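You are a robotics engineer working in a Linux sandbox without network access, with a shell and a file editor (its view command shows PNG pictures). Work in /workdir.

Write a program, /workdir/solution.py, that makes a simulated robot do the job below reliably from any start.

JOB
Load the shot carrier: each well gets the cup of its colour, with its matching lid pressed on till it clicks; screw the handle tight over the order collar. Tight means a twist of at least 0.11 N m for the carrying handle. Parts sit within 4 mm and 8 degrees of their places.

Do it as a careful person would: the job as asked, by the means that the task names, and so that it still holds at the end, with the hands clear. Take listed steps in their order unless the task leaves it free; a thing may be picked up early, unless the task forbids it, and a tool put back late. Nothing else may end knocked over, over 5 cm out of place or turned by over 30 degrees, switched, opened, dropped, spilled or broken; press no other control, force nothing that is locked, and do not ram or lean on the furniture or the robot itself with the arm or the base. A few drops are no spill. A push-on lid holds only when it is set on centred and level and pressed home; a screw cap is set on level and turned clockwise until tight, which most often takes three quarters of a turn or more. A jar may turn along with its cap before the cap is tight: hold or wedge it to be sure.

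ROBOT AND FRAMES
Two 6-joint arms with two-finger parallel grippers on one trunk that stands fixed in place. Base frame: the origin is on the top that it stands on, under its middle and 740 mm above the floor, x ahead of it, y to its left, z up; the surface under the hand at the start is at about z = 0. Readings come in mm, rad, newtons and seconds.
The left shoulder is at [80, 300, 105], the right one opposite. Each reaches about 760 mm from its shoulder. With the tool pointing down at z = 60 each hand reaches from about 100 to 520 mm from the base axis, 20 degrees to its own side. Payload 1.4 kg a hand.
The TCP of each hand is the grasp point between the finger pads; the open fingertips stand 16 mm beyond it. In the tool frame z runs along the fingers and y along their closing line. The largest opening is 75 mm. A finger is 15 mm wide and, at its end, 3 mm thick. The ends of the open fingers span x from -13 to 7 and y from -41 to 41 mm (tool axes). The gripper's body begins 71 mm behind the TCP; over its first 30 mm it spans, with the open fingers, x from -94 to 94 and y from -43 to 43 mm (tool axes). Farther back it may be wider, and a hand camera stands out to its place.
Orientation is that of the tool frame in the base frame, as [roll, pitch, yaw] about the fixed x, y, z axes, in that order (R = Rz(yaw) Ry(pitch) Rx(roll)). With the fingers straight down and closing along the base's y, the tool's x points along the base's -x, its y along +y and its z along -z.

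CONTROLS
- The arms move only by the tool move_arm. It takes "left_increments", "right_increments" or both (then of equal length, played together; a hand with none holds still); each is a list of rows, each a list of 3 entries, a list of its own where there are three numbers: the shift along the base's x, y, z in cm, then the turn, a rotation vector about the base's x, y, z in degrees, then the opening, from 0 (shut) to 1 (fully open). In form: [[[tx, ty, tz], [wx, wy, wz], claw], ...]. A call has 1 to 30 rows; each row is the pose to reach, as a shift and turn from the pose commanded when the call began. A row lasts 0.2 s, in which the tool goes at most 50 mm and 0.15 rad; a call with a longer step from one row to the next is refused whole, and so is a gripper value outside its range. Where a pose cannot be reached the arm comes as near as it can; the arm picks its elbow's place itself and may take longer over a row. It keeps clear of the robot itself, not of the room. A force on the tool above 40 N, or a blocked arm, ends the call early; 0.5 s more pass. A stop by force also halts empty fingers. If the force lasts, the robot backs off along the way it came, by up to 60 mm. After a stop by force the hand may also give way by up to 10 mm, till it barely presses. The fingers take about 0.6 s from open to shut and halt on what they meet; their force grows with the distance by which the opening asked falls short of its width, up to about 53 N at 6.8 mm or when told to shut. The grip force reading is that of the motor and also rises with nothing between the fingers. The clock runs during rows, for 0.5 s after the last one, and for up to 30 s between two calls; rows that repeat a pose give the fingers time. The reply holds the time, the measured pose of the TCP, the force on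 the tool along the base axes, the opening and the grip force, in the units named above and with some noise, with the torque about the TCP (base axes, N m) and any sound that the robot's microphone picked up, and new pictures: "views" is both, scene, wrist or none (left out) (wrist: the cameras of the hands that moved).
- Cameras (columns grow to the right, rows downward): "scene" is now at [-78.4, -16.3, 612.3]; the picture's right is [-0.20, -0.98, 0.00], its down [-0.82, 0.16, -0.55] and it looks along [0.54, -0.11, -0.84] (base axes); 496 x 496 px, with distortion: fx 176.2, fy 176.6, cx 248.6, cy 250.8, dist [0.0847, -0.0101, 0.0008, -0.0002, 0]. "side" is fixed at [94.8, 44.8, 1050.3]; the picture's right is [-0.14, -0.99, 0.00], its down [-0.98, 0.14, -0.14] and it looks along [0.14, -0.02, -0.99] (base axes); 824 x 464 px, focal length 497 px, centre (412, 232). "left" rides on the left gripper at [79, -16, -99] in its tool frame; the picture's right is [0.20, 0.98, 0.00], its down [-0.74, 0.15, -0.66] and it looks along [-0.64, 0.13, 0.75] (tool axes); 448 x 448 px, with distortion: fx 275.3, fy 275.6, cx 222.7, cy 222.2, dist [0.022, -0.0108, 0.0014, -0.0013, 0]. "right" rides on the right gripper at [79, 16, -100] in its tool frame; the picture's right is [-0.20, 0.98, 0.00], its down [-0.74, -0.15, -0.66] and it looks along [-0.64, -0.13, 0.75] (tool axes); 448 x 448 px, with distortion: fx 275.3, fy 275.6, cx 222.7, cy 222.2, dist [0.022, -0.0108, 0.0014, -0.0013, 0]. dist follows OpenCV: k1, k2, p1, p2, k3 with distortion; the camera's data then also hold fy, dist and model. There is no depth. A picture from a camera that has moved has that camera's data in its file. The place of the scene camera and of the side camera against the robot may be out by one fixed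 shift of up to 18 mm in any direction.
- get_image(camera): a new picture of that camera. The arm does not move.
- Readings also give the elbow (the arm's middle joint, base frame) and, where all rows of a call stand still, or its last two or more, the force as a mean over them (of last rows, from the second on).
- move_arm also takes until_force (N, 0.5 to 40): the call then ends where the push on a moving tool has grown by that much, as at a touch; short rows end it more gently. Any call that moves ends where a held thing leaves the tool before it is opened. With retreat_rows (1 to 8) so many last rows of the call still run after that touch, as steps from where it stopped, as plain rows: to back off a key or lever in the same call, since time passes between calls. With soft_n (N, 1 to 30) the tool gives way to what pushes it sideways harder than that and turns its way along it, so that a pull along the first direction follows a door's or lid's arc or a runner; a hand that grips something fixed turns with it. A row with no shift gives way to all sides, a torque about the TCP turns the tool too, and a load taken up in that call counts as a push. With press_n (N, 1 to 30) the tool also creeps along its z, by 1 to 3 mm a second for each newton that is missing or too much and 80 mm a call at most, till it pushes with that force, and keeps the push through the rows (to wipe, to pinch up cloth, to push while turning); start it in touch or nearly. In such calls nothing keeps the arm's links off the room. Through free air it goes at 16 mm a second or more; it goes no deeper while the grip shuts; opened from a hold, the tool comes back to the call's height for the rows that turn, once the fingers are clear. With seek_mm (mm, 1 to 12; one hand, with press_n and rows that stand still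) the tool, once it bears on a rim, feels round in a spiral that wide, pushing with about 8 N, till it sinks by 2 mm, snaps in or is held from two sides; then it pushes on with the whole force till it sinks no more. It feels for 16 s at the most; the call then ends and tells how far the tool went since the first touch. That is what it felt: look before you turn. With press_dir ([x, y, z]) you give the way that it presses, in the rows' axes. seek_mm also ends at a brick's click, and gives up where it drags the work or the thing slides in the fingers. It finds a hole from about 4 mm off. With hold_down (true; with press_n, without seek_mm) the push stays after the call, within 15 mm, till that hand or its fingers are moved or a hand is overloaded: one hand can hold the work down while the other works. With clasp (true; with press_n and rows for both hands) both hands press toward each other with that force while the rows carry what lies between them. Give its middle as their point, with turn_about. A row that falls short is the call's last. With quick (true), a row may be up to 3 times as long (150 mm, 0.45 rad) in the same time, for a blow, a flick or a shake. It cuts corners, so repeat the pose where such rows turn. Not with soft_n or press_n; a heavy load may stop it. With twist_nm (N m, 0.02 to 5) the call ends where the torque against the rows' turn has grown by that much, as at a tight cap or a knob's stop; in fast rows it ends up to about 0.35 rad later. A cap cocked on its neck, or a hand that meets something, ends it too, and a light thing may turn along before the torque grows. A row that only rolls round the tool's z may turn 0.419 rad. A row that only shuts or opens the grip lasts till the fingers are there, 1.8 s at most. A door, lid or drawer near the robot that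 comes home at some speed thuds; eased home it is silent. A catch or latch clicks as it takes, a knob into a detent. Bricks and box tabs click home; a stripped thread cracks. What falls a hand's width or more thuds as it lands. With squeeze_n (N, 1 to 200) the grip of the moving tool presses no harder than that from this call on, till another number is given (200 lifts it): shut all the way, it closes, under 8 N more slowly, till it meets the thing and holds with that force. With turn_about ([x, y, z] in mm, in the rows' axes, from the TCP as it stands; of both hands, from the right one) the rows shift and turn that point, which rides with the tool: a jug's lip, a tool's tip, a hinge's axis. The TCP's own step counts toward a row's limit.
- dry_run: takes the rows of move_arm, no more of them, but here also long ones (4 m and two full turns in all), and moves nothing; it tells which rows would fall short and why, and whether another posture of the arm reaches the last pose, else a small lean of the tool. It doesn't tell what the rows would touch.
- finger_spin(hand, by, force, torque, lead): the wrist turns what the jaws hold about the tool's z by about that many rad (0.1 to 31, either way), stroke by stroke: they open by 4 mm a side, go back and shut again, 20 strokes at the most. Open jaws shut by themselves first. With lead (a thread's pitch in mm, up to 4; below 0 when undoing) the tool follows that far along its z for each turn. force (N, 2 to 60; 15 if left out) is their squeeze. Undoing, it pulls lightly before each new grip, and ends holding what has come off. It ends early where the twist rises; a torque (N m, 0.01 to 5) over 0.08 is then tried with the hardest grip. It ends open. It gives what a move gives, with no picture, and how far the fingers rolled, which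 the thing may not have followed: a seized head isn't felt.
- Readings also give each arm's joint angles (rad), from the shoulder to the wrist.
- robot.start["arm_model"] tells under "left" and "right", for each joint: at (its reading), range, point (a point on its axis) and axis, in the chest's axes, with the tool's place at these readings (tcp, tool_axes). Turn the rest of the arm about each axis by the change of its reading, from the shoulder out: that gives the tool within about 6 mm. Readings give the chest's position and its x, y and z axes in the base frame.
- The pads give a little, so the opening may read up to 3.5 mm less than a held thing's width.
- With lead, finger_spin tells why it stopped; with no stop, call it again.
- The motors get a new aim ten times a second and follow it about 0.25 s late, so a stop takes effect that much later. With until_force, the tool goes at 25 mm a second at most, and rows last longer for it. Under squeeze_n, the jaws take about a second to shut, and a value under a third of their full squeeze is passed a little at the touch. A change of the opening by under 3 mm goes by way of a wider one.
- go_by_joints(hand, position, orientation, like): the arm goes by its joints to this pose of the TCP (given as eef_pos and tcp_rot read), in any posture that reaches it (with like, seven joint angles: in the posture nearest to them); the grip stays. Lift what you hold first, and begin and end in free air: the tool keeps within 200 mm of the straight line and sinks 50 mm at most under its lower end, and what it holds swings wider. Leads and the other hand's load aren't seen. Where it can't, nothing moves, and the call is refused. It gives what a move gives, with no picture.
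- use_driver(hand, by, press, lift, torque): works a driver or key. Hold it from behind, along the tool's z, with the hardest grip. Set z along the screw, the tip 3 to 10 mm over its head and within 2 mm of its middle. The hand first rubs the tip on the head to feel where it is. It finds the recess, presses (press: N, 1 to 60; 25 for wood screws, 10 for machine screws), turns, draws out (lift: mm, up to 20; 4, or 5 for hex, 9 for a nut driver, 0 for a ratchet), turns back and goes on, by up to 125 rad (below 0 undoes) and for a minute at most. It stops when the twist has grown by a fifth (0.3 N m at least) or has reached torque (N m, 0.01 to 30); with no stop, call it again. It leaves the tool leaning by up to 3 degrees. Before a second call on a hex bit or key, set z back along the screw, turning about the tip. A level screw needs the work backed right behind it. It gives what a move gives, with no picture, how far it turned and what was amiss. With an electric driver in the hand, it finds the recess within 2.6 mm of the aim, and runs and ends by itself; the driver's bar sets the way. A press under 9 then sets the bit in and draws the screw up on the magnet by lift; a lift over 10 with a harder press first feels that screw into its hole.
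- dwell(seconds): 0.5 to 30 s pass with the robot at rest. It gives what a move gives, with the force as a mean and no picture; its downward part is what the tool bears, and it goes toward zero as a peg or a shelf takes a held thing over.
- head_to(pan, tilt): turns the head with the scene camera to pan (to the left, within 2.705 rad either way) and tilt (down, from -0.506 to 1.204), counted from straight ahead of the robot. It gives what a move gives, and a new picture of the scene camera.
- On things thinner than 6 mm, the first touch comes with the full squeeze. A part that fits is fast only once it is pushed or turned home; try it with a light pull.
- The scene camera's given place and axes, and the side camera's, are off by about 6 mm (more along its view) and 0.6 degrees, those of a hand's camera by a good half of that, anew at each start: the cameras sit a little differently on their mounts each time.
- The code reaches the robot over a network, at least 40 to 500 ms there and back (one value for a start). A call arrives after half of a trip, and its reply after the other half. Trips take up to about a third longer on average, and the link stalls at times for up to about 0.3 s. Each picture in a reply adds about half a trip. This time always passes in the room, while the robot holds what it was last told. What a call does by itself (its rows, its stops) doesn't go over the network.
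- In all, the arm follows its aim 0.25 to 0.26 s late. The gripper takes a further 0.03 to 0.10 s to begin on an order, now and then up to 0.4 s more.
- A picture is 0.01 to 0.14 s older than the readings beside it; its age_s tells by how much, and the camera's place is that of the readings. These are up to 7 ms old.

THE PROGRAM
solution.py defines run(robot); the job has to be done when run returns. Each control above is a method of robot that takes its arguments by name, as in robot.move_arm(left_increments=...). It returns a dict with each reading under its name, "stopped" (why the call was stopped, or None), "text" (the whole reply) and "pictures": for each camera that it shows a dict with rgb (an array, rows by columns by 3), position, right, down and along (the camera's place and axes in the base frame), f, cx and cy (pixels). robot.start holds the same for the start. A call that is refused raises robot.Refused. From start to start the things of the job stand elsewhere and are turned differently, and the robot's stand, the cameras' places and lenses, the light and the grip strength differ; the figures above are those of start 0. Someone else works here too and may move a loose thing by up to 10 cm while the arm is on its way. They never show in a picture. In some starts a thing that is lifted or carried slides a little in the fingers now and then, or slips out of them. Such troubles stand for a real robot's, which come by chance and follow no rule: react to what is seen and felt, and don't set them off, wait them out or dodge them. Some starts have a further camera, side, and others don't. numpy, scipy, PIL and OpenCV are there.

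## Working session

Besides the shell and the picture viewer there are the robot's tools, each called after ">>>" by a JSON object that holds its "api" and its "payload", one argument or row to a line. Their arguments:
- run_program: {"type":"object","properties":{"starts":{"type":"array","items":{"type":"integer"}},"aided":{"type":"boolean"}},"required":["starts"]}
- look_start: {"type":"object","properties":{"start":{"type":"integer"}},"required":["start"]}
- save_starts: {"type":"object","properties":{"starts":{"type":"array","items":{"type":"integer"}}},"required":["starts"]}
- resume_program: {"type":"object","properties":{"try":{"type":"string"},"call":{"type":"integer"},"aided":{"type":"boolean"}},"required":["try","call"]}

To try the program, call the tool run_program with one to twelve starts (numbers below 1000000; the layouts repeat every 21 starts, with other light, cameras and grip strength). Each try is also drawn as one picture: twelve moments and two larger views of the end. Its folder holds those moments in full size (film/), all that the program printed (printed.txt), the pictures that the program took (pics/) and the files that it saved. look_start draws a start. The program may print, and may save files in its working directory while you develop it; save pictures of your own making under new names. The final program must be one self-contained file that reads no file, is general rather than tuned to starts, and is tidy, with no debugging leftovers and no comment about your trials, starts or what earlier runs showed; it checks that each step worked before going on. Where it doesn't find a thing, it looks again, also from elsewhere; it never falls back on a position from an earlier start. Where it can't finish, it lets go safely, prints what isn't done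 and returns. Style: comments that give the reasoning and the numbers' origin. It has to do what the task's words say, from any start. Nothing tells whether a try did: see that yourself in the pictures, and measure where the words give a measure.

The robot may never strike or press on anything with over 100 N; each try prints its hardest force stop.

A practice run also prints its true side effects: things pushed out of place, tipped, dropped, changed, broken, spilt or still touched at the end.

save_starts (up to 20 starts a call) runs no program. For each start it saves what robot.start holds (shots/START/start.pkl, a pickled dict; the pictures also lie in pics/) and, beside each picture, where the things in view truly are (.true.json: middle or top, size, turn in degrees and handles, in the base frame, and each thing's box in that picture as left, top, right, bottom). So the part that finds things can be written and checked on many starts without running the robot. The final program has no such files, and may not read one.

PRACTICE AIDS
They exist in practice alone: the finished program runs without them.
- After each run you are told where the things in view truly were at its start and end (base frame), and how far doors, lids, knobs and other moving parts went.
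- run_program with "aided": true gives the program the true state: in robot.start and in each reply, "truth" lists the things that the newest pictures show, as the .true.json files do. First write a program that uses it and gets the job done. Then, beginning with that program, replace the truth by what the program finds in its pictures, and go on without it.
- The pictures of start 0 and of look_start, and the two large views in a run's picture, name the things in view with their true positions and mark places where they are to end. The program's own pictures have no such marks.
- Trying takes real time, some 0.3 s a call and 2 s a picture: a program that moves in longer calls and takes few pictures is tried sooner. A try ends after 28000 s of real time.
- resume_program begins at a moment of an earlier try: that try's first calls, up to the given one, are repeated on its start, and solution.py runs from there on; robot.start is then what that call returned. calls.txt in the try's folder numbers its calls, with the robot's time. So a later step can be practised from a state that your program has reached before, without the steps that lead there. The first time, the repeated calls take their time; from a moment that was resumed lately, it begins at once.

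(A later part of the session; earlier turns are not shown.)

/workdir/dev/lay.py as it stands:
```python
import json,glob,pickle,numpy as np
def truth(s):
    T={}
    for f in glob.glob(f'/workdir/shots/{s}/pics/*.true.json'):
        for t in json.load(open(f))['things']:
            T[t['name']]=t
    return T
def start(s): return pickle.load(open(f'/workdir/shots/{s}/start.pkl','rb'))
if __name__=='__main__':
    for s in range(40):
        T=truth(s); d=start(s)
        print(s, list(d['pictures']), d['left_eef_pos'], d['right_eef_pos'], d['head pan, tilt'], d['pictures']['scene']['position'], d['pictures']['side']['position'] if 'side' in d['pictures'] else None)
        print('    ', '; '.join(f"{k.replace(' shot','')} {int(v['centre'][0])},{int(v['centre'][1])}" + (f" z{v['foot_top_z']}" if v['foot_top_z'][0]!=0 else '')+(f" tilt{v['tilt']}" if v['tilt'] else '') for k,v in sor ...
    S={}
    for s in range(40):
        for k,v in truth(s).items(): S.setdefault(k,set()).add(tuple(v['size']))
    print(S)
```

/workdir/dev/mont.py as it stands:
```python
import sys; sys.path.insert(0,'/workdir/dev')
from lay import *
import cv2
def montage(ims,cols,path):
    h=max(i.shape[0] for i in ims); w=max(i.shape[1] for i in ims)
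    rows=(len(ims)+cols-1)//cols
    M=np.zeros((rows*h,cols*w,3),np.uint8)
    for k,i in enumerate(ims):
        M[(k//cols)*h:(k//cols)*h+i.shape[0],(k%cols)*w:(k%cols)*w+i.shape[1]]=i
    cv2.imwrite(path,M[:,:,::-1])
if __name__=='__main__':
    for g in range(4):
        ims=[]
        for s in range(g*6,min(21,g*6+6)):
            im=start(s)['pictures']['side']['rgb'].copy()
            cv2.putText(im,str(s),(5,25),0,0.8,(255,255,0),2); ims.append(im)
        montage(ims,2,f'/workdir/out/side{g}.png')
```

```bash
cd /workdir; cat src/i_hands.py src/j_job.py src/z_run.py
```

```text
# ---------------------------------------------------------------------------- picking and placing

# How each kind is held: the height on its axis that comes to (x, z) of the tool frame, and the squeeze.
# A cup hangs by its rim with the fingertips still above the well's ring; the collar is taken by its upper half.
Hold = namedtuple("Hold", "height x z squeeze")
HOLDS = {"cup": Hold(51, -6, -8, 18), "lid": Hold(6, -0.5, 10, 30), "collar": Hold(14, -1, 8, 25),
         "handle": Hold(96, -3, 2, 50)}
Stance = namedtuple("Stance", "cost yaw opening")
Plan = namedtuple("Plan", "cost arm tilt take put")
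OVER_CUPS = CUP_HEIGHT + 10  # fingertips at this height pass over all that stands on the table but the handle
OVER_LOAD = DECK + LID_SEAT + LID_HEIGHT + 10  # and a part's foot at this one, over all on the carrier


def hold_pose(thing, foot, yaw, tilt):
    """The tool's pose that holds a thing standing at foot, with the fingertips at least 1.5 mm above that."""
    hold, axes = HOLDS[thing.kind], tool_axes(yaw, tilt)
    pose = Pose(foot + hold.height * UP - axes @ [hold.x, 0, hold.z], axes)
    return pose.raised(max(0, foot[2] + 1.5 - tip_height(pose)))


def tip_height(pose):
    return pose(FINGER[:3])[:, 2].min()


def hover_height(thing, pose):
    """How far above a holding pose the hand stops to look."""
    return max(OVER_CUPS, thing.place[2] + thing.height + 10) - tip_height(pose)


def longest_run(stances):
    """The most stances that follow each other without a gap in yaw."""
    gaps = np.nonzero(np.diff([s.yaw for s in stances]) > 11 * DEG)[0] + 1
    return max((stances[a:b] for a, b in zip([0, *gaps], [*gaps, len(stances)])), key=len)


class Hands(Survey):
    """Takes things and sets them down."""

    def stances(self, arm, thing, foot, tilt, openings, lift, widest=120, least_margin=0.03):
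        """Each way to hold a thing at foot, and `lift` above it, turned up to `widest` degrees from the arm."""
        gap = self.obstacles(arm, [thing], later=True)
        found = []
        for turn in range(-widest, widest + 1, 10):
            yaw = self.bearing(arm, foot) + turn * DEG
            pose = hold_pose(thing, foot, yaw, tilt)
            joints = arm.joints_for(pose)
            margin = min(joint_margin(joints), joint_margin(arm.joints_for(pose.raised(lift))))
            for opening in openings if margin > least_margin else ():
                clear = gap(arm_balls(arm, joints, opening))
                if clear > 1:
                    cost = (turn / 45) ** 2 + 60 / min(clear, 20) + 0.3 / min(margin, 0.15)
                    found.append(Stance(cost + 0.3 * (openings[0] - opening), yaw, opening))
        return found

    def choose(self, thing, goal, screwing=False):
        """The best arm and stances to take a thing and to set its foot down at goal, or None."""
        openings = [min(WIDE, 2 * thing.radius + spare) for spare in (24, 11)]
        plans = []
        for arm, tilt in itertools.product(self.arms.values(), np.arange(0, 56, 5) * DEG):
            hover = hover_height(thing, hold_pose(thing, thing.place, 0, tilt))
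            take = min(self.stances(arm, thing, thing.place, tilt, openings, hover), default=None)
            if take is None:
                continue
            if screwing:  # from the anticlockwise end of as long a stroke as there is room for
                run = longest_run(self.stances(arm, thing, goal, tilt, openings[:1], OVER_LOAD - goal[2], 60, 0.07))
                put = run[-1]._replace(cost=100 / len(run)) if len(run) > 3 else None
            else:
                lift = OVER_LOAD - goal[2] if goal[2] else hover
                put = min(self.stances(arm, thing, goal, tilt, [2 * thing.radius + 5], lift), default=None)
            if put:  # at about 15 degrees the camera sees the held thing and its place best
                plans.append(Plan(take.cost + put.cost + (tilt / DEG - 15) ** 2 / 80, arm, tilt, take, put))
        return min(plans, key=lambda plan: plan.cost, default=None)

    def locate(self, view, thing, span):
        """Update a thing's place from a view, which must show it within about `span` of where it was."""
        def fit_from(start):
            return fit_outline(view, thing.solids, guess, (span, span, 3), 0, start=start)

        guess = Pose(thing.place)
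        places = thing.place * [1, 1, 0] + grid(*[np.arange(-span, span + 1, 3)] * 2, [0])
        fit = best_fit(map(fit_from, (guess, Pose(best_place([view], part_probes(thing), places, (3, 3, 0))[0]))))
        # A cup's rim has two edges, and a fit may lock onto the wrong one: try nearer, farther, higher and lower.
        sight = unit(fit.pose(thing.height * UP) - view.pose.p)
        fit = best_fit([fit] + [fit_from(fit.pose.shifted(far * sight + up * UP)) for far, up in grid([-5, 5], [-1.5, 1.5])])
        log("locate", thing.name, fit.share, fit.count, (fit.pose.p - thing.place).round(1), fit.pose.p.round(1), true_miss(self, thing.name, fit.pose.p))  # DEV
        keep("locate", view=view, solids=thing.solids, pose=fit.pose, name=thing.name, guess=guess, span=span)  # DEV
        if fit.share < 0.45:
            raise Failed(f"the {thing.name} is not where it was")
        thing.place = fit.pose.p
        return fit.share  # DEV

    def grasp(self, thing, plan, wary=True):
        """Go down round a thing in three stages, looking after each, and shut the fingers on it."""
        def goal():
            return hold_pose(thing, thing.place, plan.take.yaw, plan.tilt)

        arm = plan.arm
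        self.park(self.other(arm))
        self.travel(arm, goal().raised(hover_height(thing, goal())))
        view = self.hand_view(arm)
        self.locate(view, thing, 15)
        for stray in self.strays(view, thing) if wary else ():
            log("stray", stray.name)  # DEV
            self.seek(stray)
            raise Failed(f"the {stray.name} was in the way")
        arm.opening = plan.take.opening
        for height in (thing.place[2] + thing.height + 4 - tip_height(goal()), 0):
            arm.settle(goal().raised(height))
            self.locate(arm.look(), thing, 3)
        log("grasp miss", (goal().p - arm.pose.p).round(2))  # DEV
        if norm(goal().p - arm.pose.p) > 1.5:
            arm.settle(goal())
        arm.grasp = arm.grip = arm.pose.inverse() * Pose(thing.place, rot_z(plan.take.yaw))
        arm.grasp.p[1] = 0  # the fingers draw it to their middle
        arm.set_opening(0, squeeze_n=HOLDS[thing.kind].squeeze)
        arm.held, thing.seat = thing, None
        log("gripped", arm.width, arm.reply[arm.hand + "_grip_force"])  # DEV
        if not arm.is_holding():
            raise Failed(f"the fingers shut to {arm.width:.0f} mm on the {thing.name}")

    def pick(self, thing, plan, wary=True):
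        arm = plan.arm
        self.grasp(thing, plan, wary)
        arm.glide(arm.aim().raised(hover_height(thing, arm.pose) - 3), step=8)
        self.measure_grip(arm, arm.look())

    def measure_grip(self, arm, view):
        """See how the held thing sits between the fingers, and mask it in the view."""
        def fit_from(start, shift_sd, swing_sd):
            return fit_outline(in_tool, thing.solids, arm.grasp, (shift_sd, 0.5, shift_sd), np.array([1, swing_sd, 1]) * DEG,
                               pivot=HOLDS[thing.kind].height * UP, start=start)

        thing, in_tool = arm.held, view.unmasked()
        if not arm.is_holding():
            raise Failed(f"the {thing.name} slipped out of the fingers")
        if thing.kind == "lid":  # its edges cannot be told from those of its cup and well
            cup = self.things[thing.colour + " cup"]
            hide_solids(in_tool, [Solid("plain", cup.radius, 0, cup.height)], Pose(cup.place))
        in_tool.pose = arm.mount
        fit = fit_from(arm.grip, 2, 0.3 if thing.kind == "lid" else 3)
        if fit.share < 0.68:  # it may have slid or swung between the pads
            slid = best_fit(fit_from(Pose([x, 0, z], rot_y(swing * DEG)) * arm.grip, 6, 9)
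                            for x, z, swing in grid([-4, 4], [0, 6], [-10, 0, 10]))
            if slid.share > fit.share + 0.15:
                log("slid", fit.share, slid.share)  # DEV
                fit, arm.grasp = slid, slid.pose
        log("grip", thing.name, arm.width, fit.share, fit.count, (fit.pose.p - arm.grip.p).round(1), (rotvec(fit.pose.R @ arm.grip.R.T) / DEG).round(1), true_miss(self, thing.name, arm.pose(fit.pose.p)))  # DEV
        keep("grip", view=in_tool, solids=thing.solids, pose=fit.pose, name=thing.name, guess=arm.grip)  # DEV
        if fit.share > 0.5:
            arm.grip = fit.pose
        hide_solids(view, thing.solids, arm.pose * arm.grip)

    def lower(self, arm, goal, height):
        """Shake the held thing down toward `height` above goal; returns how high it stays."""
        arm.glide(goal.raised(height), step=1.5, shake=0.7, calm=5)
        log("lowered to", height, (rot_z(-yaw_and_tilt(goal.R)[0]) @ (arm.pose(arm.grip.p) - goal(arm.grip.p))).round(1), arm.reply[arm.hand + "_force"], true_miss(self, arm.held.name, goal(arm.grip.p)))  # DEV
        return arm.pose.p[2] - goal.p[2]

    def let_go(self, arm):
        """Open just enough to clear the thing, and rise until the fingertips are above it."""
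        thing = arm.held
        thing.place = arm.pose(arm.grip.p)
        arm.set_opening(2 * thing.radius + 6)
        arm.held = None
        arm.glide(arm.aim().raised(thing.place[2] + thing.height + 12 - tip_height(arm.pose)), step=3, shake=0.5)
        log("let go", thing.name, true_miss(self, thing.name, thing.place))  # DEV

    def free_spots(self, thing):
        """Places with room for the fingers, nearest first; between the arms and the things there is surely table."""
        known = [arm_base(hand) for hand in SIDE] + [self.carrier.p] + [t.place for t in self.things.values()]
        table = cv2.convexHull(np.float32(known)[:, :2].copy())
        spots = np.array([s for s in grid(np.arange(150, 600, 30), np.arange(-420, 421, 30), [0])
                          if cv2.pointPolygonTest(table, tuple(s[:2]), False) > 0])
        room = [norm((spots - t.place)[:, :2]) - t.radius for t in self.things.values() if t is not thing]
        room += [norm(spots - self.carrier.p) - 79, -self.leaflet.inverse()(spots)[:, 0]]
        spots = spots[np.min(room, axis=0) > thing.radius + 25]
        return spots[np.argsort(norm(spots - thing.place))]

    def set_down(self, arm, spot, yaw):
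        thing = arm.held
        goal = Pose(spot, rot_z(yaw)) * arm.grip.inverse()
        self.travel(arm, goal.raised(25))
        arm.settle(goal.raised(12))
        for depth in (4, 9, 14):  # until the table holds it up
            if self.lower(arm, goal, -depth) > 2.5 - depth:
                break
        self.let_go(arm)
        thing.place[2] = 0

    def relay(self, thing, goal, screwing, limit):
        """Set a thing down where an arm can take it to goal at less cost than limit; False if there is no such place."""
        stand_in, choices = copy.copy(thing), []
        spots = self.free_spots(thing)
        for spot in spots[::len(spots) // 14 + 1]:
            stand_in.place = spot
            second = self.choose(stand_in, goal, screwing)
            first = second and second.cost < limit and self.choose(thing, spot)
            if first:
                choices.append((first.cost / 2 + second.cost + norm(spot - thing.place) / 200, first, spot))
        if choices:
            _, plan, spot = min(choices, key=lambda choice: choice[0])
            log("relay", thing.name, spot, plan.arm.hand, plan.tilt / DEG)  # DEV
            self.pick(thing, plan)
            self.set_down(plan.arm, spot, plan.put.yaw)
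            self.rise(plan.arm)
        return bool(choices)

    def free_hand(self, arm):
        """After a mishap: put back on the table what the hand still holds, and lift it clear."""
        thing = arm.held
        if arm.is_holding():
            tilt = yaw_and_tilt(arm.grip.R.T)[1]
            for spot in self.free_spots(thing):
                stance = min(self.stances(arm, thing, spot, tilt, [2 * thing.radius + 6], 45, least_margin=0.08), default=None)
                if stance:
                    self.set_down(arm, spot, stance.yaw)
                    break
            else:
                raise Failed(f"there is no room to put the {thing.name} down")
        arm.held = None
        self.rise(arm)


# ---------------------------------------------------------------------------- the job

PITCH, THREAD = 1.25, 4.0  # M8; the handle first rests on the thread this far above the collar
# How far above its seat each kind meets its counterpart, and how well it has to be centred there.
ENTRY = {"collar": (STUD_TOP - DECK, 0.6), "cup": (WELL_TOP - DECK, 1.0), "lid": (CUP_HEIGHT - LID_SEAT, 0.7),
         "handle": (STUD_TOP - DECK - COLLAR_HEIGHT - THREAD, 0.6)}


class Job(Hands):
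    def measure_carrier(self, view):
        """The carrier's pose in a view, if it shows well enough; the room's map follows it."""
        solids = self.loaded_solids()
        fit = fit_outline(view, solids, self.carrier, (4, 4, 2), np.array([0.4, 0.4, 3]) * DEG)
        if fit.share < 0.6:
            tops = {t.colour: t.seat[2] + t.solids[0].top for kind in ("cup", "lid")
                    for t in self.things.values() if t.kind == kind and t.seat is not None}
            rough = find_carrier(view, self.wells, self.carrier.p, tops)[0]
            moved = fit_outline(view, solids, rough, (10, 10, 2), np.array([0.4, 0.4, 8]) * DEG, (9, 6, 4, 2.5, 2))
            log("carrier search", fit.share, moved.share)  # DEV
            fit = moved if moved.share > fit.share + 0.1 else fit
        log("carrier", fit.share, fit.count, (fit.pose.p - self.carrier.p).round(1), (rotvec(fit.pose.R @ self.carrier.R.T) / DEG).round(1))  # DEV
        keep("carrier", view=view, solids=solids, pose=fit.pose, name="carrier")  # DEV
        if fit.share < 0.45 or fit.count < 40:
            return None
        self.carrier = Pose(fit.pose.p * [1, 1, 0], turn_between(fit.pose.R[:, 2], UP) @ fit.pose.R)
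        for thing in self.things.values():
            if thing.seat is not None:
                thing.place = self.carrier(thing.seat)
        return fit.pose

    def shows_seated(self, view, thing, seat):
        """Whether a view shows the thing in its seat, to within the 4 mm that the job allows."""
        others = [s._replace(stuff="plain") for s in self.loaded_solids(thing)]
        carrier = self.measure_carrier(view) or self.carrier
        fit = fit_outline(view, moved_solids(thing.solids, seat) + others, carrier, 1, 0, (4, 2.5, 2))
        # One picture hardly tells the distance, so only the miss across the line of sight counts.
        miss = norm(np.cross(fit.pose.p - carrier.p, unit(carrier(seat + thing.height * UP) - view.pose.p)))
        log("seated?", thing.name, fit.share, fit.count, miss, true_miss(self, thing.name, carrier(seat)))  # DEV
        keep("seated", view=view, solids=moved_solids(thing.solids, seat) + others, pose=fit.pose, name=thing.name)  # DEV
        return fit.share > 0.45 and miss < 4

    def line_up(self, arm, seat, yaw):
        """Bring the held thing upright to just above a seat; returns the tool's pose that seats it."""
        entry, tolerance = ENTRY[arm.held.kind]
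        goal = Pose(self.carrier(seat), rot_z(yaw)) * arm.grip.inverse()
        for _ in range(6):
            far = norm((goal.p - arm.pose.p)[:2]) > 12
            if far:
                self.travel(arm, goal.raised(OVER_LOAD - seat[2] - 3))
            else:
                arm.settle(goal.raised(entry + 5))
            view = arm.look()
            self.measure_grip(arm, view)
            carrier = self.measure_carrier(view)
            if carrier is None:
                raise Failed("the carrier is not where it was")
            goal = Pose(carrier(seat), rot_z(yaw)) * arm.grip.inverse()
            miss = goal(arm.grip.p) - arm.pose(arm.grip.p)
            log("line up", miss.round(1))  # DEV
            if not far and norm(miss[:2]) < tolerance:
                break
        return goal

    def insert(self, arm, seat, yaw):
        """Lower the held thing into a seat; where it stays high it bears on a rim, and is lifted and aimed anew."""
        entry = ENTRY[arm.held.kind][0]
        for nudge in (0, 0, 1.5, -1.5):  # along the line of sight, where the camera is least sure
            goal = self.line_up(arm, seat, yaw).shifted(nudge * heading(yaw))
            if (entry < 12 or self.lower(arm, goal, entry - 9) < entry - 4) and self.lower(arm, goal, -3) < 4.5:
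                return goal
            arm.glide(goal.raised(entry + 5), step=3, shake=0.7)
        raise Failed(f"the {arm.held.name} does not go into its seat")

    def press(self, arm, goal, clicks):
        """Push the held lid down until it clicks; the soft arm gives about 4 N for each step."""
        for depth in range(9, 70, 6):
            if arm.clicks > clicks or arm.reply[arm.hand + "_force"][2] > 28:
                break
            self.lower(arm, goal, -depth)
        arm.glide(goal, step=6, calm=5)
        if arm.clicks == clicks:
            raise Failed(f"the {arm.held.name} did not click")

    def screw(self, arm, seat):
        """Turn the held handle clockwise about the stud, stroke by stroke, until it is tight."""
        def pose(yaw, push=0):
            sunk = min(THREAD, turned / (2 * np.pi) * PITCH)
            return Pose(self.carrier(seat) - (sunk + push) * UP, rot_z(yaw)) * arm.grip.inverse()

        def carrier_yaw():
            view = arm.look(rows=3)
            hide_solids(view, handle.solids, arm.pose * arm.grip)
            self.measure_carrier(view)
            return np.arctan2(self.carrier.R[1, 0], self.carrier.R[0, 0])

        handle, turned, twists = arm.held, 0.0, []
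        yaw, tilt = yaw_and_tilt(arm.aim().R)
        run = longest_run(self.stances(arm, handle, self.carrier(seat), tilt, [50], 3, 70, 0.07))
        while turned < 6 * 2 * np.pi:
            carrier_before = carrier_yaw()
            while yaw > run[0].yaw + 3 * DEG:
                step = min(yaw - run[0].yaw, (24 if turned < 2.6 * 2 * np.pi else 10) * DEG)
                arm.send([arm.reach(pose(y, 4)) for y in np.linspace(yaw, yaw - step, int(step / (5 * DEG)) + 2)[1:]])
                yaw, turned = yaw - step, turned + step
                dragged = wrap(carrier_before - carrier_yaw())
                twists.append(arm.reply[arm.hand + "_wrist_torque"][2])
                log("screw", round(turned / DEG), "T", twists[-1], "drag", dragged / DEG, "lag", wrap(yaw_and_tilt(arm.pose.R)[0] - yaw) / DEG, arm.reply[arm.hand + "_force"], true_screw())  # DEV
                if dragged > 3 * DEG or (len(twists) > 5 and twists[-1] > np.median(twists) + 0.25):
                    arm.glide(pose(yaw_and_tilt(arm.pose.R)[0]))
                    return
            arm.set_opening(50)
            arm.follow([arm.reach(pose(y)) for y in np.linspace(yaw, run[-1].yaw, 22)])
            yaw = run[-1].yaw
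            arm.settle(pose(yaw))
            arm.set_opening(0)
        raise Failed("the handle does not get tight")

    def try_to_load(self, thing, seat, wary):
        screwing = thing.kind == "handle"
        rest = seat + THREAD * UP * screwing
        plan = self.choose(thing, self.carrier(rest), screwing)
        # A hand that leans much sees its place badly, so the thing is first brought within better reach.
        if (plan is None or plan.tilt > 42 * DEG) and self.relay(thing, self.carrier(rest), screwing, plan.cost - 3 if plan else np.inf):
            plan = self.choose(thing, self.carrier(rest), screwing)
        if plan is None:
            raise Failed(f"no arm can take the {thing.name} to the carrier")
        arm = plan.arm
        log("plan", thing.name, plan.cost, arm.hand, plan.tilt / DEG, plan.take.yaw / DEG, plan.take.opening, plan.put.yaw / DEG)  # DEV
        self.pick(thing, plan, wary)
        clicks = arm.clicks
        goal = self.insert(arm, rest, plan.put.yaw)
        if thing.kind == "lid":
            self.press(arm, goal, clicks)
        if screwing:
            keep("screw", job=self, rest=rest, hand=arm.hand)  # DEV
            self.screw(arm, rest)
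        self.let_go(arm)
        thing.seat = seat
        arm.opening = WIDE
        if not self.shows_seated(arm.look(rows=2), thing, seat):
            self.rise(arm)
            if not any(self.shows_seated(view, thing, seat) for view in self.close_views(self.carrier.p)):
                thing.seat = None
                raise Failed(f"the {thing.name} is not in its seat")

    def load(self, name, seat):
        thing = self.things[name]
        keep("load", job=self, name=name, seat=seat)  # DEV
        for attempt in range(5):
            try:
                if attempt:
                    self.seek(thing)
                return self.try_to_load(thing, seat, wary=attempt < 3)
            except (Failed, self.robot.Refused) as error:
                log("FAILED", error)  # DEV
                trouble = error
                for arm in self.arms.values():
                    self.free_hand(arm)
        raise Failed(trouble)


def run(robot):
    robot = Rec(robot)  # DEV
    job = Job(robot)
    job.look_round()
    steps = [("collar", DECK * UP)] + [(colour + " cup", well) for colour, well in job.wells.items()]
    steps += [(colour + " lid", well + LID_SEAT * UP) for colour, well in job.wells.items()]
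    steps += [("handle", (DECK + COLLAR_HEIGHT) * UP)]
    for name, seat in steps:
        job.load(name, seat)
    for arm in job.arms.values():
        job.rise(arm)
        job.park(arm)
    log("DONE")  # DEV
```

```bash
cd /workdir/dev; ls; cat build.py rec.py ed.py lib.py o embed.py show.py
```

```text
arm0.py
build.py
ed.py
embed.py
kin.py
lay.py
lib.py
mock.py
mont.py
o
rec.py
show.py
state.py
t1.py
t10.py
t11.py
t12.py
t13.py
t14.py
t15.py
t16.py
t17.py
t18.py
t19.py
t2.py
t20.py
t21.py
t22.py
t23.py
t24.py
t25.py
t3.py
t4.py
t5.py
t6.py
t7.py
t8.py
t9.py
util.py
vis0.py
x1.py
x2.py
x3.py
x4.py
x5.py
x6.py
import glob,sys,re
src=''.join(open(f).read() for f in sorted(glob.glob('/workdir/src/*.py')))
if 'final' in sys.argv:
    src=''.join(l for l in src.splitlines(True) if not l.rstrip().endswith('# DEV')).rstrip()+'\n'
else:
    src+='\n'+open('/workdir/dev/rec.py').read()
    for f in sys.argv[1:]: src+='\n'+open('/workdir/dev/'+f).read()
compile(src,'s','exec'); open('/workdir/solution.py','w').write(src); print(len(src.splitlines()),'lines')
import pickle, time as _time, types as _types, traceback as _tb, builtins as _b
np.set_printoptions(precision=2,suppress=True,linewidth=200)
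_R=[None]
class Rec:
    """records every call (development only)"""
    def __init__(s,robot):
        s._r=robot; s.start=robot.start; s.Refused=robot.Refused; s.n=0; s.t=0; s.truth={}; _R[0]=s
        s._f=open('log.pkl','wb'); s._put(('start',{},robot.start,None)); s.tag=None
    def _put(s,x):
        r=dict(x[2])
        if x[0]!='start': r['pictures']={c:{k:(cv2.imencode('.jpg',v,[1,97])[1] if k=='rgb' else v) for k,v in p.items()} for c,p in (r.get('pictures') or {}).items()}
        pickle.dump((x[0],x[1],r,x[3]),s._f); s._f.flush()
    def __getattr__(s,name):
        fn=getattr(s._r,name)
        def call(**kw):
            r=fn(**kw); s.n+=1; s.t=r.get('t',s.t); s._put((name,kw,r,s.tag))
            for t in r.get('truth') or []: s.truth[t['name']]=t
            odd={k:v for k,v in r.items() if v and not any(w in k for w in ('text','eef_pos','tcp_rot','_force','wrist_torque','grip_width','joint','elbow','chest','head pan','truth','pictures','mean force','stops so far')) and k!='t'}
            if odd: log('   !',name,odd)
            return r
        return call
_out=[None]
def log(*a):
    if _R[0] is None: return _b.print(*a) if __import__('os').environ.get('V') else None
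    if _out[0] is None: _out[0]=open('out.txt','w')
    _out[0].write(f'[{_R[0].n} {_R[0].t:.0f}s] '+' '.join(f'{x:.2f}' if isinstance(x,(float,np.floating)) else str(x) for x in a)+'\n'); _out[0].flush()
def _plain(x):
    if isinstance(x,Pose): return ('Pose',x.p,x.R)
    if isinstance(x,View): return ('View',{k:(cv2.imencode('.png',(v*0.6).clip(0,255).round().astype(np.uint8))[1] if k=='rgb' else np.packbits(v>0.5) if k=='hidden' else _plain(v)) for k,v in vars(x).items() if k!='maps'})
    if isinstance(x,(Arm,Thing,Room)): return ('Obj',type(x).__name__,{k:_plain(v) for k,v in vars(x).items() if k!='robot'})
    if isinstance(x,dict): return {k:_plain(v) for k,v in x.items()}
    if isinstance(x,Solid): return ('Solid',tuple(x))
    if isinstance(x,(list,tuple,set)): return [_plain(v) for v in x]
    return x
def keep(tag,**kw):
    if _R[0] is not None:
        with open('keep.pkl','ab') as f: pickle.dump((tag,_R[0].n,_plain(kw)),f)
def true_rel(name):
    T=_R[0].truth; w=name.split(); k=[n for n in T if all(x in n.split() for x in w)]
    if not k or 'shot carrier' not in T: return None
    t,c=T[k[0]],T['shot carrier']
    return dict(at=t['centre'][:2],z=t['foot_top_z'],tilt=t['tilt'],yaw=t['yaw'],carrier=c['centre'][:2]+[c['yaw']])
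def true_miss(job,name,p):
    """true foot minus believed foot, both relative to the carrier; and true tilt"""
    t=_R[0] and true_rel(name)
    if not t: return ''
    c=Pose(t['carrier'][:2]+[0],rot_z(t['carrier'][2]*DEG)); a=np.arctan2(*(job.carrier.R@c.R.T)[1::-1,0]); a=wrap(12*a)/12
    q=job.carrier.p+rot_z(a)@(np.r_[t['at'],t['z'][0]]-c.p)
    return f"T{(q-p).round().astype(int)} t{t['tilt']:.0f}"
def true_screw():
    t=_R[0] and true_rel('handle')
    return f"z{t['z'][0]} t{t['tilt']} y{t['yaw']} c{t['carrier']}" if t else ''
if 'run' in globals():
    _run=run
    def run(robot):
        try: _run(robot)
        except Exception as e: log(_tb.format_exc()); _b.print('CRASH',repr(e))
import glob
def sub(name,old,new,count=1):
    p=glob.glob(f'/workdir/src/{name}*.py')[0]; s=open(p).read()
    assert s.count(old)>=1,('missing',name,old)
    assert count!=1 or s.count(old)==1,('many',name,old)
    open(p,'w').write(s.replace(old,new))
def between(name,a,b,new):
    p=glob.glob(f'/workdir/src/{name}*.py')[0]; s=open(p).read()
    i=s.index(a); j=s.index(b,i+1) if b else len(s)
    open(p,'w').write(s[:i]+new+s[j:])
import glob
_src=''.join(open(f).read() for f in sorted(glob.glob('/workdir/src/*.py')))
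exec(compile(_src,'src','exec'))
import sys; sys.path.insert(0,'/workdir/dev')
from util import load,pics,lab,crop,montage,truth,start,rundir
import pickle
def overlay(view,solids,pose,half=None,out=400,text='',edges=True):
    pts,px,n,st=outline(view,solids,pose)
    if len(px)==0: return lab(np.zeros((out,out,3),np.uint8),text)
    c=(px.max(0)+px.min(0))/2; half=half or max(20,(px.max(0)-px.min(0)).max()/2+10)
    im=crop(view.rgb.clip(0,255).astype(np.uint8),c[0],c[1],half,out)
    e,f=find_edges(view,px,n,st,2)
    for P,col in (((e[f],(255,0,255)),) if edges else ())+((px,(0,255,255)),):
        for x,y in (P-c+half)*out/(2*half): cv2.circle(im,(int(round(x)),int(round(y))),1,col,-1)
    return lab(im[::-1,::-1].copy(),text)
def kindof(name):
    w=name.split()
    return (w[2],w[0]) if len(w)==3 else (w[-1],None)
class Fake:
    def __init__(s,start): s.start=start
    def get_image(s,camera): return s.r
def fakeview(arm,reply):
    arm.robot.r=reply; return arm.look()
def showmask(v):
    im=v.rgb.clip(0,255).astype(np.uint8); cs,_=cv2.findContours((v.hidden>0.5).astype(np.uint8),cv2.RETR_LIST,cv2.CHAIN_APPROX_NONE); cv2.drawContours(im,cs,-1,(0,255,255),1); return im[::-1,::-1].copy()
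exec(open('/workdir/dev/rec.py').read())
def _un(x):
    if isinstance(x,tuple):
        if x[0]=='Pose': return Pose(x[1],x[2])
        if x[0]=='Solid': return Solid(*x[1])
        if x[0]=='View':
            v=View.__new__(View); vars(v).update({k:_un(w) for k,w in x[1].items()}); v.rgb=cv2.imdecode(v.rgb,1).astype(np.float32)/np.float32(0.6); v.hidden=np.unpackbits(v.hidden).reshape(v.rgb.shape[:2]).astype(np.float32); v.maps={}; return v
        if x[0]=='Obj':
            c=globals()[x[1]]; o=c.__new__(c); vars(o).update(_un(x[2])); return o
    if isinstance(x,dict): return {k:_un(v) for k,v in x.items()}
    if isinstance(x,list): return [_un(v) for v in x]
    return x
def kept(run,tags=None,lo=0,hi=1e9):
    out=[]
    with open(rundir(run)+'/keep.pkl','rb') as f:
        while True:
            try: tag,n,kw=pickle.load(f)
            except EOFError: break
            if (tags is None or tag in tags) and lo<=n<=hi: out.append(_types.SimpleNamespace(tag=tag,n=n,**_un(kw)))
    return out
#!/bin/bash
# o run[:start] [grep -v pattern]
r=${1%%:*}; s=${1#*:}; [ "$s" = "$1" ] && s='*'
for f in /workdir/runs/$(printf %03d $r)_start$s/out.txt; do echo "== $f"; sed "s/'//g; s/\.0\b//g; s/, carrier: .*//; s/  */ /g; s/\[ /[/g" $f | grep -Ev "${2:-XXXX}"; done
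# embed.py run tag : writes state.py that restores the job
import sys,pickle,base64
from util import rundir
with open(rundir(sys.argv[1])+'/keep.pkl','rb') as f:
    while True:
        tag,n,kw=pickle.load(f)
        if tag==sys.argv[2] and (len(sys.argv)<4 or n>=int(sys.argv[3])): break
kw.pop('views',None)
src=open('lib.py').read(); un=src[src.index('def _un'):src.index('def kept')]
open('state.py','w').write(un+f'''
def restore(robot):
    import base64
    S=_types.SimpleNamespace(**_un(pickle.loads(base64.b64decode({base64.b64encode(pickle.dumps(kw))!r}))))
    robot=Rec(robot); S.job.robot=robot
    for a in S.job.arms.values():
        a.robot=robot
        if a.held: a.held=S.job.things[a.held.name]
    return S
''')
print('resume at call',n)
from lib import *
# show.py run tags lo hi [full]
run=sys.argv[1]; tags=sys.argv[2].split(','); lo,hi=int(sys.argv[3]),int(sys.argv[4]); full='full' in sys.argv
K=kept(run,tags,lo,hi); 
if 'only' in sys.argv: K=[k for k in K if sys.argv[sys.argv.index('only')+1] in k.name]
ims=[]
for k in K[:12]:
    if full:
        im=k.view.rgb.clip(0,255).astype(np.uint8)
        for x,y in outline(k.view,k.solids,k.pose)[1]: im[int(round(y)),int(round(x))]=(0,255,255)
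        ims.append(lab(im[::-1,::-1].copy(),f'{k.n} {k.name}'))
    else: ims.append(overlay(k.view,k.solids,k.pose,out=330,text=f'{k.n} {k.name}'))
montage(ims,min(len(ims),3 if full else 4),'../out/m.png'); print(len(K))
```

```bash
cd /workdir; ls runs | tail -12; ls runs/015_start5 | head -20; cat dev/mock.py dev/t19.py dev/util.py | head -150; df -h /workdir | tail -1
```

```text
009_start1
010_start0
010_start1
011_start3
012_start3
013_start3
014_start3
015_start12
015_start2
015_start5
015_start8
016_start5
calls.txt
film
film.png
keep.pkl
log.pkl
out.txt
pics
printed.txt
solution.py
from lib import *
import time
class Mock:
    Refused=ValueError
    def __init__(s,n):
        s.start=start(n); s.r=dict(s.start); s.rows=0
    def move_arm(s,**kw):
        s.r=dict(s.r); s.r['stopped']=None
        for h in SIDE:
            if h+'_increments' in kw:
                rows=kw[h+'_increments']; assert 1<=len(rows)<=30; s.rows+=len(rows)
                pp,pR=np.zeros(3),np.eye(3)
                for p,w,c in rows:
                    R=rot(np.array(w)*DEG); assert norm(np.array(p)-pp)<5 and norm(rotvec(R@pR.T))<0.15,(p,pp,norm(rotvec(R@pR.T))); pp,pR=np.array(p),R
                s.r[h+'_eef_pos']=np.array(s.r[h+'_eef_pos'])+10*pp; s.r[h+'_tcp_rot']=Rotation.from_matrix(pR@Rotation.from_euler('xyz',s.r[h+'_tcp_rot']).as_matrix()).as_euler('xyz'); s.r[h+'_grip_width']=75*c
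        return s.r
    def get_image(s,camera): return s.r
def world(n,cls=None,things=True):
    job=(cls or Survey)(Mock(n)); T=truth(n); l=T['leaflet']; ly=np.radians(l['yaw']+90)
    job.leaflet=Pose(np.r_[l['centre'][:2],0]-96.5*heading(ly),rot_z(ly)); c=T['shot carrier']; job.carrier=Pose(np.r_[c['centre'][:2],0],rot_z(np.radians(c['yaw']+90)))
    job.wells={c:WELL_CIRCLE*heading(a*DEG)+DECK*UP for c,a in (('yellow',0),('red',120),('green',240))}
    for a in job.arms.values(): job.rise(a)
    for a in job.arms.values(): job.park(a)
    if things:
        for k,t in T.items():
            if k not in('leaflet','shot carrier'):
                th=Thing(*kindof(k),np.r_[t['centre'][:2],0]); job.things[th.name]=th
    return job
def desc(a,P=None):
    P=P or a.pose; y,t=yaw_and_tilt(P.R); d=P.p-arm_base(a.hand); b=np.arctan2(d[1],d[0])
    return f'b{b/DEG:.0f} r{norm(d[:2]):.0f} z{P.p[2]:.0f} y{wrap(y-b)/DEG:.0f} t{t/DEG:.0f}'
from mock import *
for n in range(21):
    t=time.time(); job=world(n,Job); o=[]
    steps=[("collar", DECK * UP)]+[(c+' cup',w) for c,w in job.wells.items()]+[(c+' lid',w+44*UP) for c,w in job.wells.items()]+[('handle',40*UP)]
    for name,seat in steps:
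        th=job.things[name]; p=job.choose(th,job.carrier(seat),name=='handle')
        o.append(f'{p.arm.hand[0]}{p.tilt/DEG:.0f}/{p.cost:.0f}' if p else 'NONE-'+name)
        if p:
            try:
                a=p.arm; job.park(job.other(a)); g=hold_pose(th,th.place,p.take.yaw,p.tilt); job.travel(a,g.raised(hover_height(th,g))); a.settle(g)
                a.grip=a.pose.inverse()*Pose(th.place,rot_z(p.take.yaw)); a.held=th; a.set_opening(2*th.radius); a.glide(a.aim().raised(hover_height(th,a.pose)-3))
                goal=Pose(job.carrier(seat),rot_z(p.put.yaw))*a.grip.inverse(); job.travel(a,goal.raised(OVER_LOAD-seat[2]-3)); a.settle(goal); log=lambda *a:0; job.let_go(a); a.set_opening(75)
            except Failed as e: o.append(repr(e)); a.held=None
        if name=='handle' and p:
            b=job.bearing(p.arm,job.carrier.p); ys=[(s[1]-b)/DEG for s in longest_run(job.stances(p.arm,th,job.carrier(seat),p.tilt,[50],3,70,0.07))]; o.append(f'{min(ys):.0f}..{max(ys):.0f}')
        th.seat=seat; th.place=job.carrier(seat)
    for a in job.arms.values(): job.rise(a); job.park(a); o.append(desc(a).split()[1])
    print(n,*o,job.robot.rows,'%.1fs'%(time.time()-t))
import sys; sys.path.insert(0,'/workdir/dev')
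import pickle,glob,cv2,numpy as np
from mont import montage
from lay import truth,start
np.set_printoptions(precision=2,suppress=True,linewidth=200)
def rundir(n):
    a=str(n).split(":"); return sorted(glob.glob(f"/workdir/runs/{int(a[0]):03d}_"+(f"start{a[1]}" if len(a)>1 else "*")))[0]
def load(n):
    out=[]
    with open(rundir(n)+'/log.pkl','rb') as f:
        while True:
            try: out.append(pickle.load(f))
            except EOFError: break
    return out
def pics(n,cams=('left','right')):
    return [(i,c,p,e[2]) for i,e in enumerate(load(n)) for c,p in (e[2].get('pictures') or {}).items() if c in cams]
def lab(im,t):
    im=im.copy(); cv2.putText(im,str(t),(4,18),0,0.55,(255,255,0),2); return im
def crop(im,cx,cy,half,out=448,flip=False):
    M=np.array([[2*half/out,0,cx-half],[0,2*half/out,cy-half]],float)
    o=cv2.warpAffine(im,M,(out,out),flags=cv2.INTER_CUBIC|cv2.WARP_INVERSE_MAP)
    return o[::-1,::-1].copy() if flip else o
/dev/vda        252G  2.6G   79G   4% /
```

View /workdir/start0/pics/000_side.png

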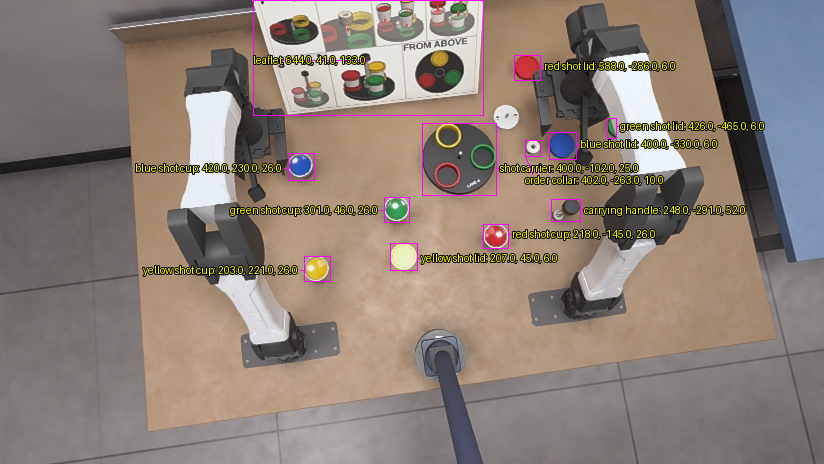

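```bash
cd /workdir/dev; ./o 15:5 "settle|carrier 0" | sed -n '/plan handle/,$p' | cut -c1-170 | head -120
```

```text
[302 801s] plan handle 13.94 right 25.00 -26.83 56.00 86.94
[306 814s] locate handle 0.77 111 [0.5 1.3 -0.7] [310.6 -425.3 -0.7] T[-2 -1 1] t0
[308 818s] locate handle 0.69 98 [-0.3 -0.4 0.3] [310.3 -425.7 -0.4] T[-1 0 0] t0
[310 823s] locate handle 0.54 80 [-0.9 0.2 0.5] [309.4 -425.5 0.1] T[0 0 0] t0
[310 823s] grasp miss [-0.63 -0.12 0.97]
[311 825s] gripped 30.70 52.40
[313 828s] grip handle 30.70 0.81 121 [-0.3 -1.4 -0.4] [0.8 -0.9 -0.4] T[0 0 -1] t1
[317 845s] grip handle 30.70 0.78 117 [-0.3 0.1 0.2] [-0.1 -0.2 0. ] T[0 0 0] t1
[317 845s] line up [-1.5 2.4 -39.4]
[319 849s] grip handle 30.70 0.66 99 [0.3 0.1 -0.2] [-0.1 0.1 0. ] T[0 3 0] t2
[319 849s] line up [1.1 0.7 -11.4]
[321 854s] grip handle 30.70 0.73 110 [-0.2 0.1 -0.2] [-0. -0.3 0. ] T[0 1 0] t1
[321 854s] line up [0.9 -0.9 -15.2]
[323 859s] grip handle 30.70 0.69 104 [0.7 0.1 -0.2] [-0.1 0.4 0. ] T[0 3 0] t2
[323 859s] line up [-0. 0.8 -13.2]
[325 863s] grip handle 30.70 0.71 107 [-0.7 -0. 0.2] [0. -0.3 -0. ] T[1 2 0] t1
[325 863s] line up [0.2 -0.6 -14.5]
[327 868s] grip handle 30.70 0.72 109 [-0. -0. 0.1] [-0. -0. 0.] T[0 1 -1] t1
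[327 868s] line up [-0.6 -0.3 -15.8]
[328 872s] lowered to -3 [-1.4 -0.3 -0.5] [-2, -1.7, -0.3] T[0 0 0] t0
[331 877s] screw 24 T 0.04 drag 0.19 lag 0.02 [0.8, -1.7, 1.6] z40 t0 y75 c[409, -107, -175]
[333 880s] screw 48 T 0.07 drag 0.05 lag -0.14 [0.1, -1.5, -0.4] z40 t0 y51 c[409, -107, -175]
[335 883s] screw 72 T 0.01 drag 0.07 lag 0.11 [-1.9, -0.4, -0.6] z39 t0 y28 c[409, -107, -175]
[337 887s] screw 96 T 0.03 drag 0.01 lag 0.21 [-2.5, -1, -0.3] z39 t0 y4 c[409, -107, -175]
[339 890s] screw 120 T 0.07 drag 0.23 lag 0.63 [-2.5, -1.9, -0.6] z39 t0 y-19 c[409, -107, -175]
[341 892s] screw 130 T 0.11 drag 0.23 lag 0.72 [-1.5, -1.2, -2] z39 t0 y-29 c[409, -107, -175]
[348 909s] screw 154 T 0.04 drag 0.08 lag 0.27 [2, -0.9, 3.6] z39 t0 y-52 c[409, -107, -175]
[350 912s] screw 178 T 0.02 drag -0.03 lag -0.14 [1.4, 0.2, 4.1] z39 t0 y-76 c[409, -107, -175]
[352 915s] screw 202 T 0.07 drag 0.06 lag 0.49 [1.4, 0.4, 4.7] z39 t0 y-100 c[409, -107, -175]
[354 919s] screw 226 T 0.09 drag 0.17 lag 0.58 [-2.1, -1.7, 0] z39 t0 y-123 c[409, -107, -175]
[356 922s] screw 250 T 0.08 drag 0.30 lag 1.08 [-0.8, 0.1, 1.6] z39 t0 y-147 c[409, -107, -175]
[358 925s] screw 270 T 0.02 drag 0.68 lag 1.26 [-1.5, 0.2, 2.2] z39 t1 y-166 c[410, -107, -175]
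[365 941s] screw 294 T 0.01 drag 0.05 lag 0.40 [2.2, -0.2, 3.5] z39 t0 y171 c[410, -107, -175]
[367 944s] screw 318 T 0.04 drag -0.02 lag 0.35 [2.5, -0.6, 2.9] z39 t0 y147 c[410, -107, -175]
[369 948s] screw 342 T 0.08 drag -0.11 lag 0.43 [2.1, 0.6, 3.6] z39 t0 y123 c[410, -107, -175]
[371 951s] screw 366 T 0.04 drag 0.03 lag 0.87 [-1.3, -0.3, -0.1] z38 t0 y100 c[410, -107, -175]
[373 954s] screw 390 T 0.06 drag 0.22 lag 0.98 [-2.2, -0.2, 1] z38 t0 y76 c[410, -107, -175]
[375 957s] screw 410 T 0.05 drag 0.34 lag 1.18 [0, 0, 1.5] z39 t1 y56 c[410, -107, -175]
[382 973s] screw 434 T 0.10 drag -0.02 lag 0.47 [2.1, 0.2, 0.9] z38 t0 y33 c[410, -107, -175]
[384 977s] screw 458 T 0.03 drag -0.12 lag 0.13 [3.1, 0.8, 2.7] z38 t0 y9 c[410, -107, -175]
[386 980s] screw 482 T 0.05 drag -0.25 lag 0.16 [3, 1, 1.5] z38 t0 y-15 c[410, -107, -175]
[388 983s] screw 506 T 0.04 drag -0.19 lag 0.59 [-1.7, -1.3, -0.9] z38 t0 y-39 c[410, -107, -175]
[390 986s] screw 530 T 0.04 drag -0.08 lag 0.79 [0.1, 0.8, 0.1] z38 t0 y-62 c[410, -107, -175]
[392 989s] screw 550 T 0.05 drag -0.07 lag 1.10 [-0.4, -1.7, 0.5] z38 t0 y-82 c[410, -107, -175]
[399 1006s] screw 574 T 0.12 drag 0.14 lag 0.61 [-2.4, -0.9, -0.2] z38 t0 y-105 c[410, -107, -175]
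[401 1010s] screw 598 T 0.04 drag 0.11 lag 0.10 [1.8, 1, 3.3] z38 t0 y-130 c[410, -107, -175]
[403 1013s] screw 622 T 0.03 drag -0.01 lag 0.53 [2, 0, 2.9] z38 t0 y-154 c[410, -107, -175]
[405 1016s] screw 646 T 0.02 drag -0.04 lag 0.69 [-2.3, -0.8, 0.1] z38 t0 y-177 c[410, -107, -175]
[407 1019s] screw 670 T 0.02 drag 0.19 lag 0.81 [-1.3, 0, 0.7] z38 t0 y159 c[410, -107, -175]
[409 1022s] screw 690 T 0.02 drag 0.17 lag 0.82 [0.1, -0.7, 0] z38 t1 y139 c[410, -107, -175]
[416 1039s] screw 714 T 0.07 drag 0.09 lag 0.32 [1.8, -0.7, 2.9] z37 t0 y115 c[410, -107, -175]
[418 1042s] screw 738 T 0.07 drag 0.04 lag 0.31 [0, -0.3, 1.6] z37 t0 y91 c[410, -107, -175]
[420 1045s] screw 762 T 0.08 drag -0.12 lag 0.45 [1.9, 0.9, 2.3] z37 t0 y67 c[410, -107, -175]
[422 1048s] screw 786 T 0.04 drag -0.19 lag 0.70 [-0.8, -1.7, -1.1] z37 t0 y43 c[410, -107, -175]
[424 1052s] screw 810 T 0.06 drag -0.04 lag 1.08 [-1, 0.1, -0.6] z37 t0 y19 c[410, -107, -175]
[426 1054s] screw 830 T 0.02 drag 0.03 lag 1.08 [-1, -0.6, 0.8] z37 t1 y-1 c[410, -107, -175]
[433 1071s] screw 854 T 0.07 drag 0.09 lag 0.14 [0.8, -0.1, 1] z37 t0 y-25 c[410, -107, -175]
[435 1074s] screw 878 T 0.03 drag 0.04 lag 0.26 [0.6, -1.4, 1.5] z37 t0 y-49 c[410, -107, -175]
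[437 1078s] screw 902 T 0.10 drag -0.08 lag 0.74 [-1.2, -0.3, 0.7] z37 t0 y-72 c[410, -107, -175]
[439 1081s] screw 926 T 0.06 drag -0.05 lag 0.51 [-3.8, -2.4, -0.2] z37 t0 y-96 c[410, -107, -175]
[441 1084s] screw 950 T 0.07 drag -0.04 lag 0.91 [-2.3, -1.5, 0.3] z36 t0 y-120 c[410, -107, -175]
[443 1087s] screw 960 T 0.09 drag 0.04 lag 0.83 [-2.5, -0.6, 0.1] z36 t0 y-130 c[410, -107, -175]
[445 1090s] screw 970 T 0.04 drag 0.08 lag 0.84 [-0.8, -1.1, 0.1] z36 t0 y-140 c[410, -107, -175]
[452 1106s] screw 980 T 0.04 drag -0.08 lag -0.22 [2.9, 1, 3.4] z36 t0 y-150 c[410, -107, -175]
[454 1108s] screw 990 T 0.02 drag -0.08 lag -0.19 [2.8, -0.2, 2.2] z36 t0 y-160 c[410, -107, -175]
[456 1111s] screw 1000 T 0.05 drag 0.10 lag 0.43 [0.3, -0.5, 2.7] z36 t0 y-169 c[410, -107, -175]
[458 1114s] screw 1010 T 0.03 drag 0.16 lag -0.07 [1.8, -1, 3.8] z36 t0 y-180 c[410, -107, -175]
[460 1117s] screw 1020 T 0.06 drag 0.01 lag 0.14 [2.5, 0, 3.2] z36 t0 y171 c[410, -107, -175]
[462 1120s] screw 1030 T 0.05 drag -0.11 lag 0.14 [2.7, 0, 3.4] z36 t0 y161 c[410, -107, -175]
[464 1122s] screw 1040 T 0.06 drag -0.15 lag 0.45 [0.6, -0.4, 1.7] z36 t0 y151 c[410, -107, -175]
[466 1125s] screw 1050 T 0.08 drag -0.04 lag 0.48 [-1.2, 0, 1.4] z36 t0 y141 c[410, -107, -175]
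[468 1128s] screw 1060 T 0.05 drag -0.06 lag 0.56 [-1.6, -0.8, -0.5] z36 t0 y132 c[410, -107, -175]
[470 1131s] screw 1070 T 0.07 drag -0.07 lag 0.63 [-1.7, -0.7, 0] z36 t0 y122 c[410, -107, -175]
[472 1134s] screw 1080 T 0.08 drag 0.01 lag 0.70 [-1.2, -0.1, 0.4] z36 t0 y112 c[410, -107, -175]
[474 1136s] screw 1090 T 0.03 drag 0.01 lag 0.78 [-2, -1.4, -1.2] z36 t0 y102 c[410, -107, -175]
[476 1139s] screw 1100 T 0.05 drag 0.60 lag 1.18 [-0.9, -0.7, 0.2] z36 t0 y93 c[411, -107, -176]
[478 1142s] screw 1110 T 0.14 drag 2.13 lag 1.88 [-1.5, -1.7, -0.1] z36 t0 y83 c[412, -108, -178]
[485 1158s] screw 1120 T 0.24 drag 0.18 lag 1.66 [2.8, -0.3, 3.2] z36 t0 y76 c[412, -108, -178]
[487 1161s] screw 1130 T 0.20 drag 6.28 lag 1.57 [1.7, 0.6, 2] z36 t0 y68 c[411, -106, 176]
[490 1166s] let go handle T[-1 0 0] t0
[491 1168s] seated? handle 0.77 99 [0.2 0.2 -0.7] T[0 0 1] t0
[495 1178s] DONE
```

```bash
cd /workdir/dev; ./o 16:5 "settle|carrier 0" | cut -c1-170 | head -80; cat x6.py
```

```text
== /workdir/runs/016_start5/out.txt
def run(robot):
    S=restore(robot); job=S.job; arm=job.arms[S.hand]; th=arm.held
    yaw,tilt=yaw_and_tilt(arm.pose.R); b=job.bearing(arm,job.carrier.p)
    foot=job.carrier.p+40*UP
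    def at(y,dz=0): return hold_pose(th,foot+dz*UP,y,tilt)
    yaw=b+25*DEG; arm.command=forward(arm.hand,arm.reach(at(yaw,-4))); arm.stay()
    def rep(tag):
        m=arm.reply[arm.hand+'_wrist_torque']; T=[arm.stay(2)[arm.hand+'_wrist_torque'][2] for _ in range(3)]; arm.stay(3,views='wrist'); r=arm.reply; y=yaw_and_tilt(arm.pose.R)[0]
        t=true_rel('handle')
        log(tag,'yaw',y/DEG,'lag',wrap(y-yaw_and_tilt(arm.aim().R)[0])/DEG,'Tz',m[2],T,t['yaw'],t['carrier'][2],t['yaw']-t['carrier'][2])
    for d in [-8,-4]+[-2]*8+[1]*10+[2]*4:
        yaw+=d*DEG; arm.glide(at(yaw,-4)); rep(d)
    log(arm.reply['text'][:600])
    arm.set_opening(60); arm.held=None; arm.glide(arm.aim().raised(40))
    rng=np.random.default_rng(0); P0=arm.aim().shifted([20,-40,0]); arm.glide(P0)
    base=np.array([.5,.6,-1,1.5,1,1])
    for name,amp,n,per,pat in (('14,10',14,10,1,base),('24,10',24,10,1,base),('24,20',24,20,1,base),('14,20',14,20,1,base),('14,20,slow',14,20,2,np.array([.8,.8,-1,1.5,1,1])),('9,24,slow',9,24,2,np.array([.8,.8,-1,1.5,1.3,1.3])),('20,20,even',20,20,1,np.array([1,1,-1,1,1,1]))):
        E=[];Q=[]
        for k in range(10):
            arm.glide(P0.shifted(rng.uniform(-6,6,3))); q=arm.aimed_joints()
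            arm.send([q+amp/1000*pat*(-1)**(i//per)*(1-i/n) for i in range(n+1)])
            E.append(arm.reading.p-arm.command.p); Q.append(1000*(arm.joints-q))
        log(name,np.mean(E,0),np.std(E,0),np.mean(Q,0).round(1),np.std(Q,0).round(1))sed: can't read /workdir/runs/016_start5/out.txt: No such file or directory
```

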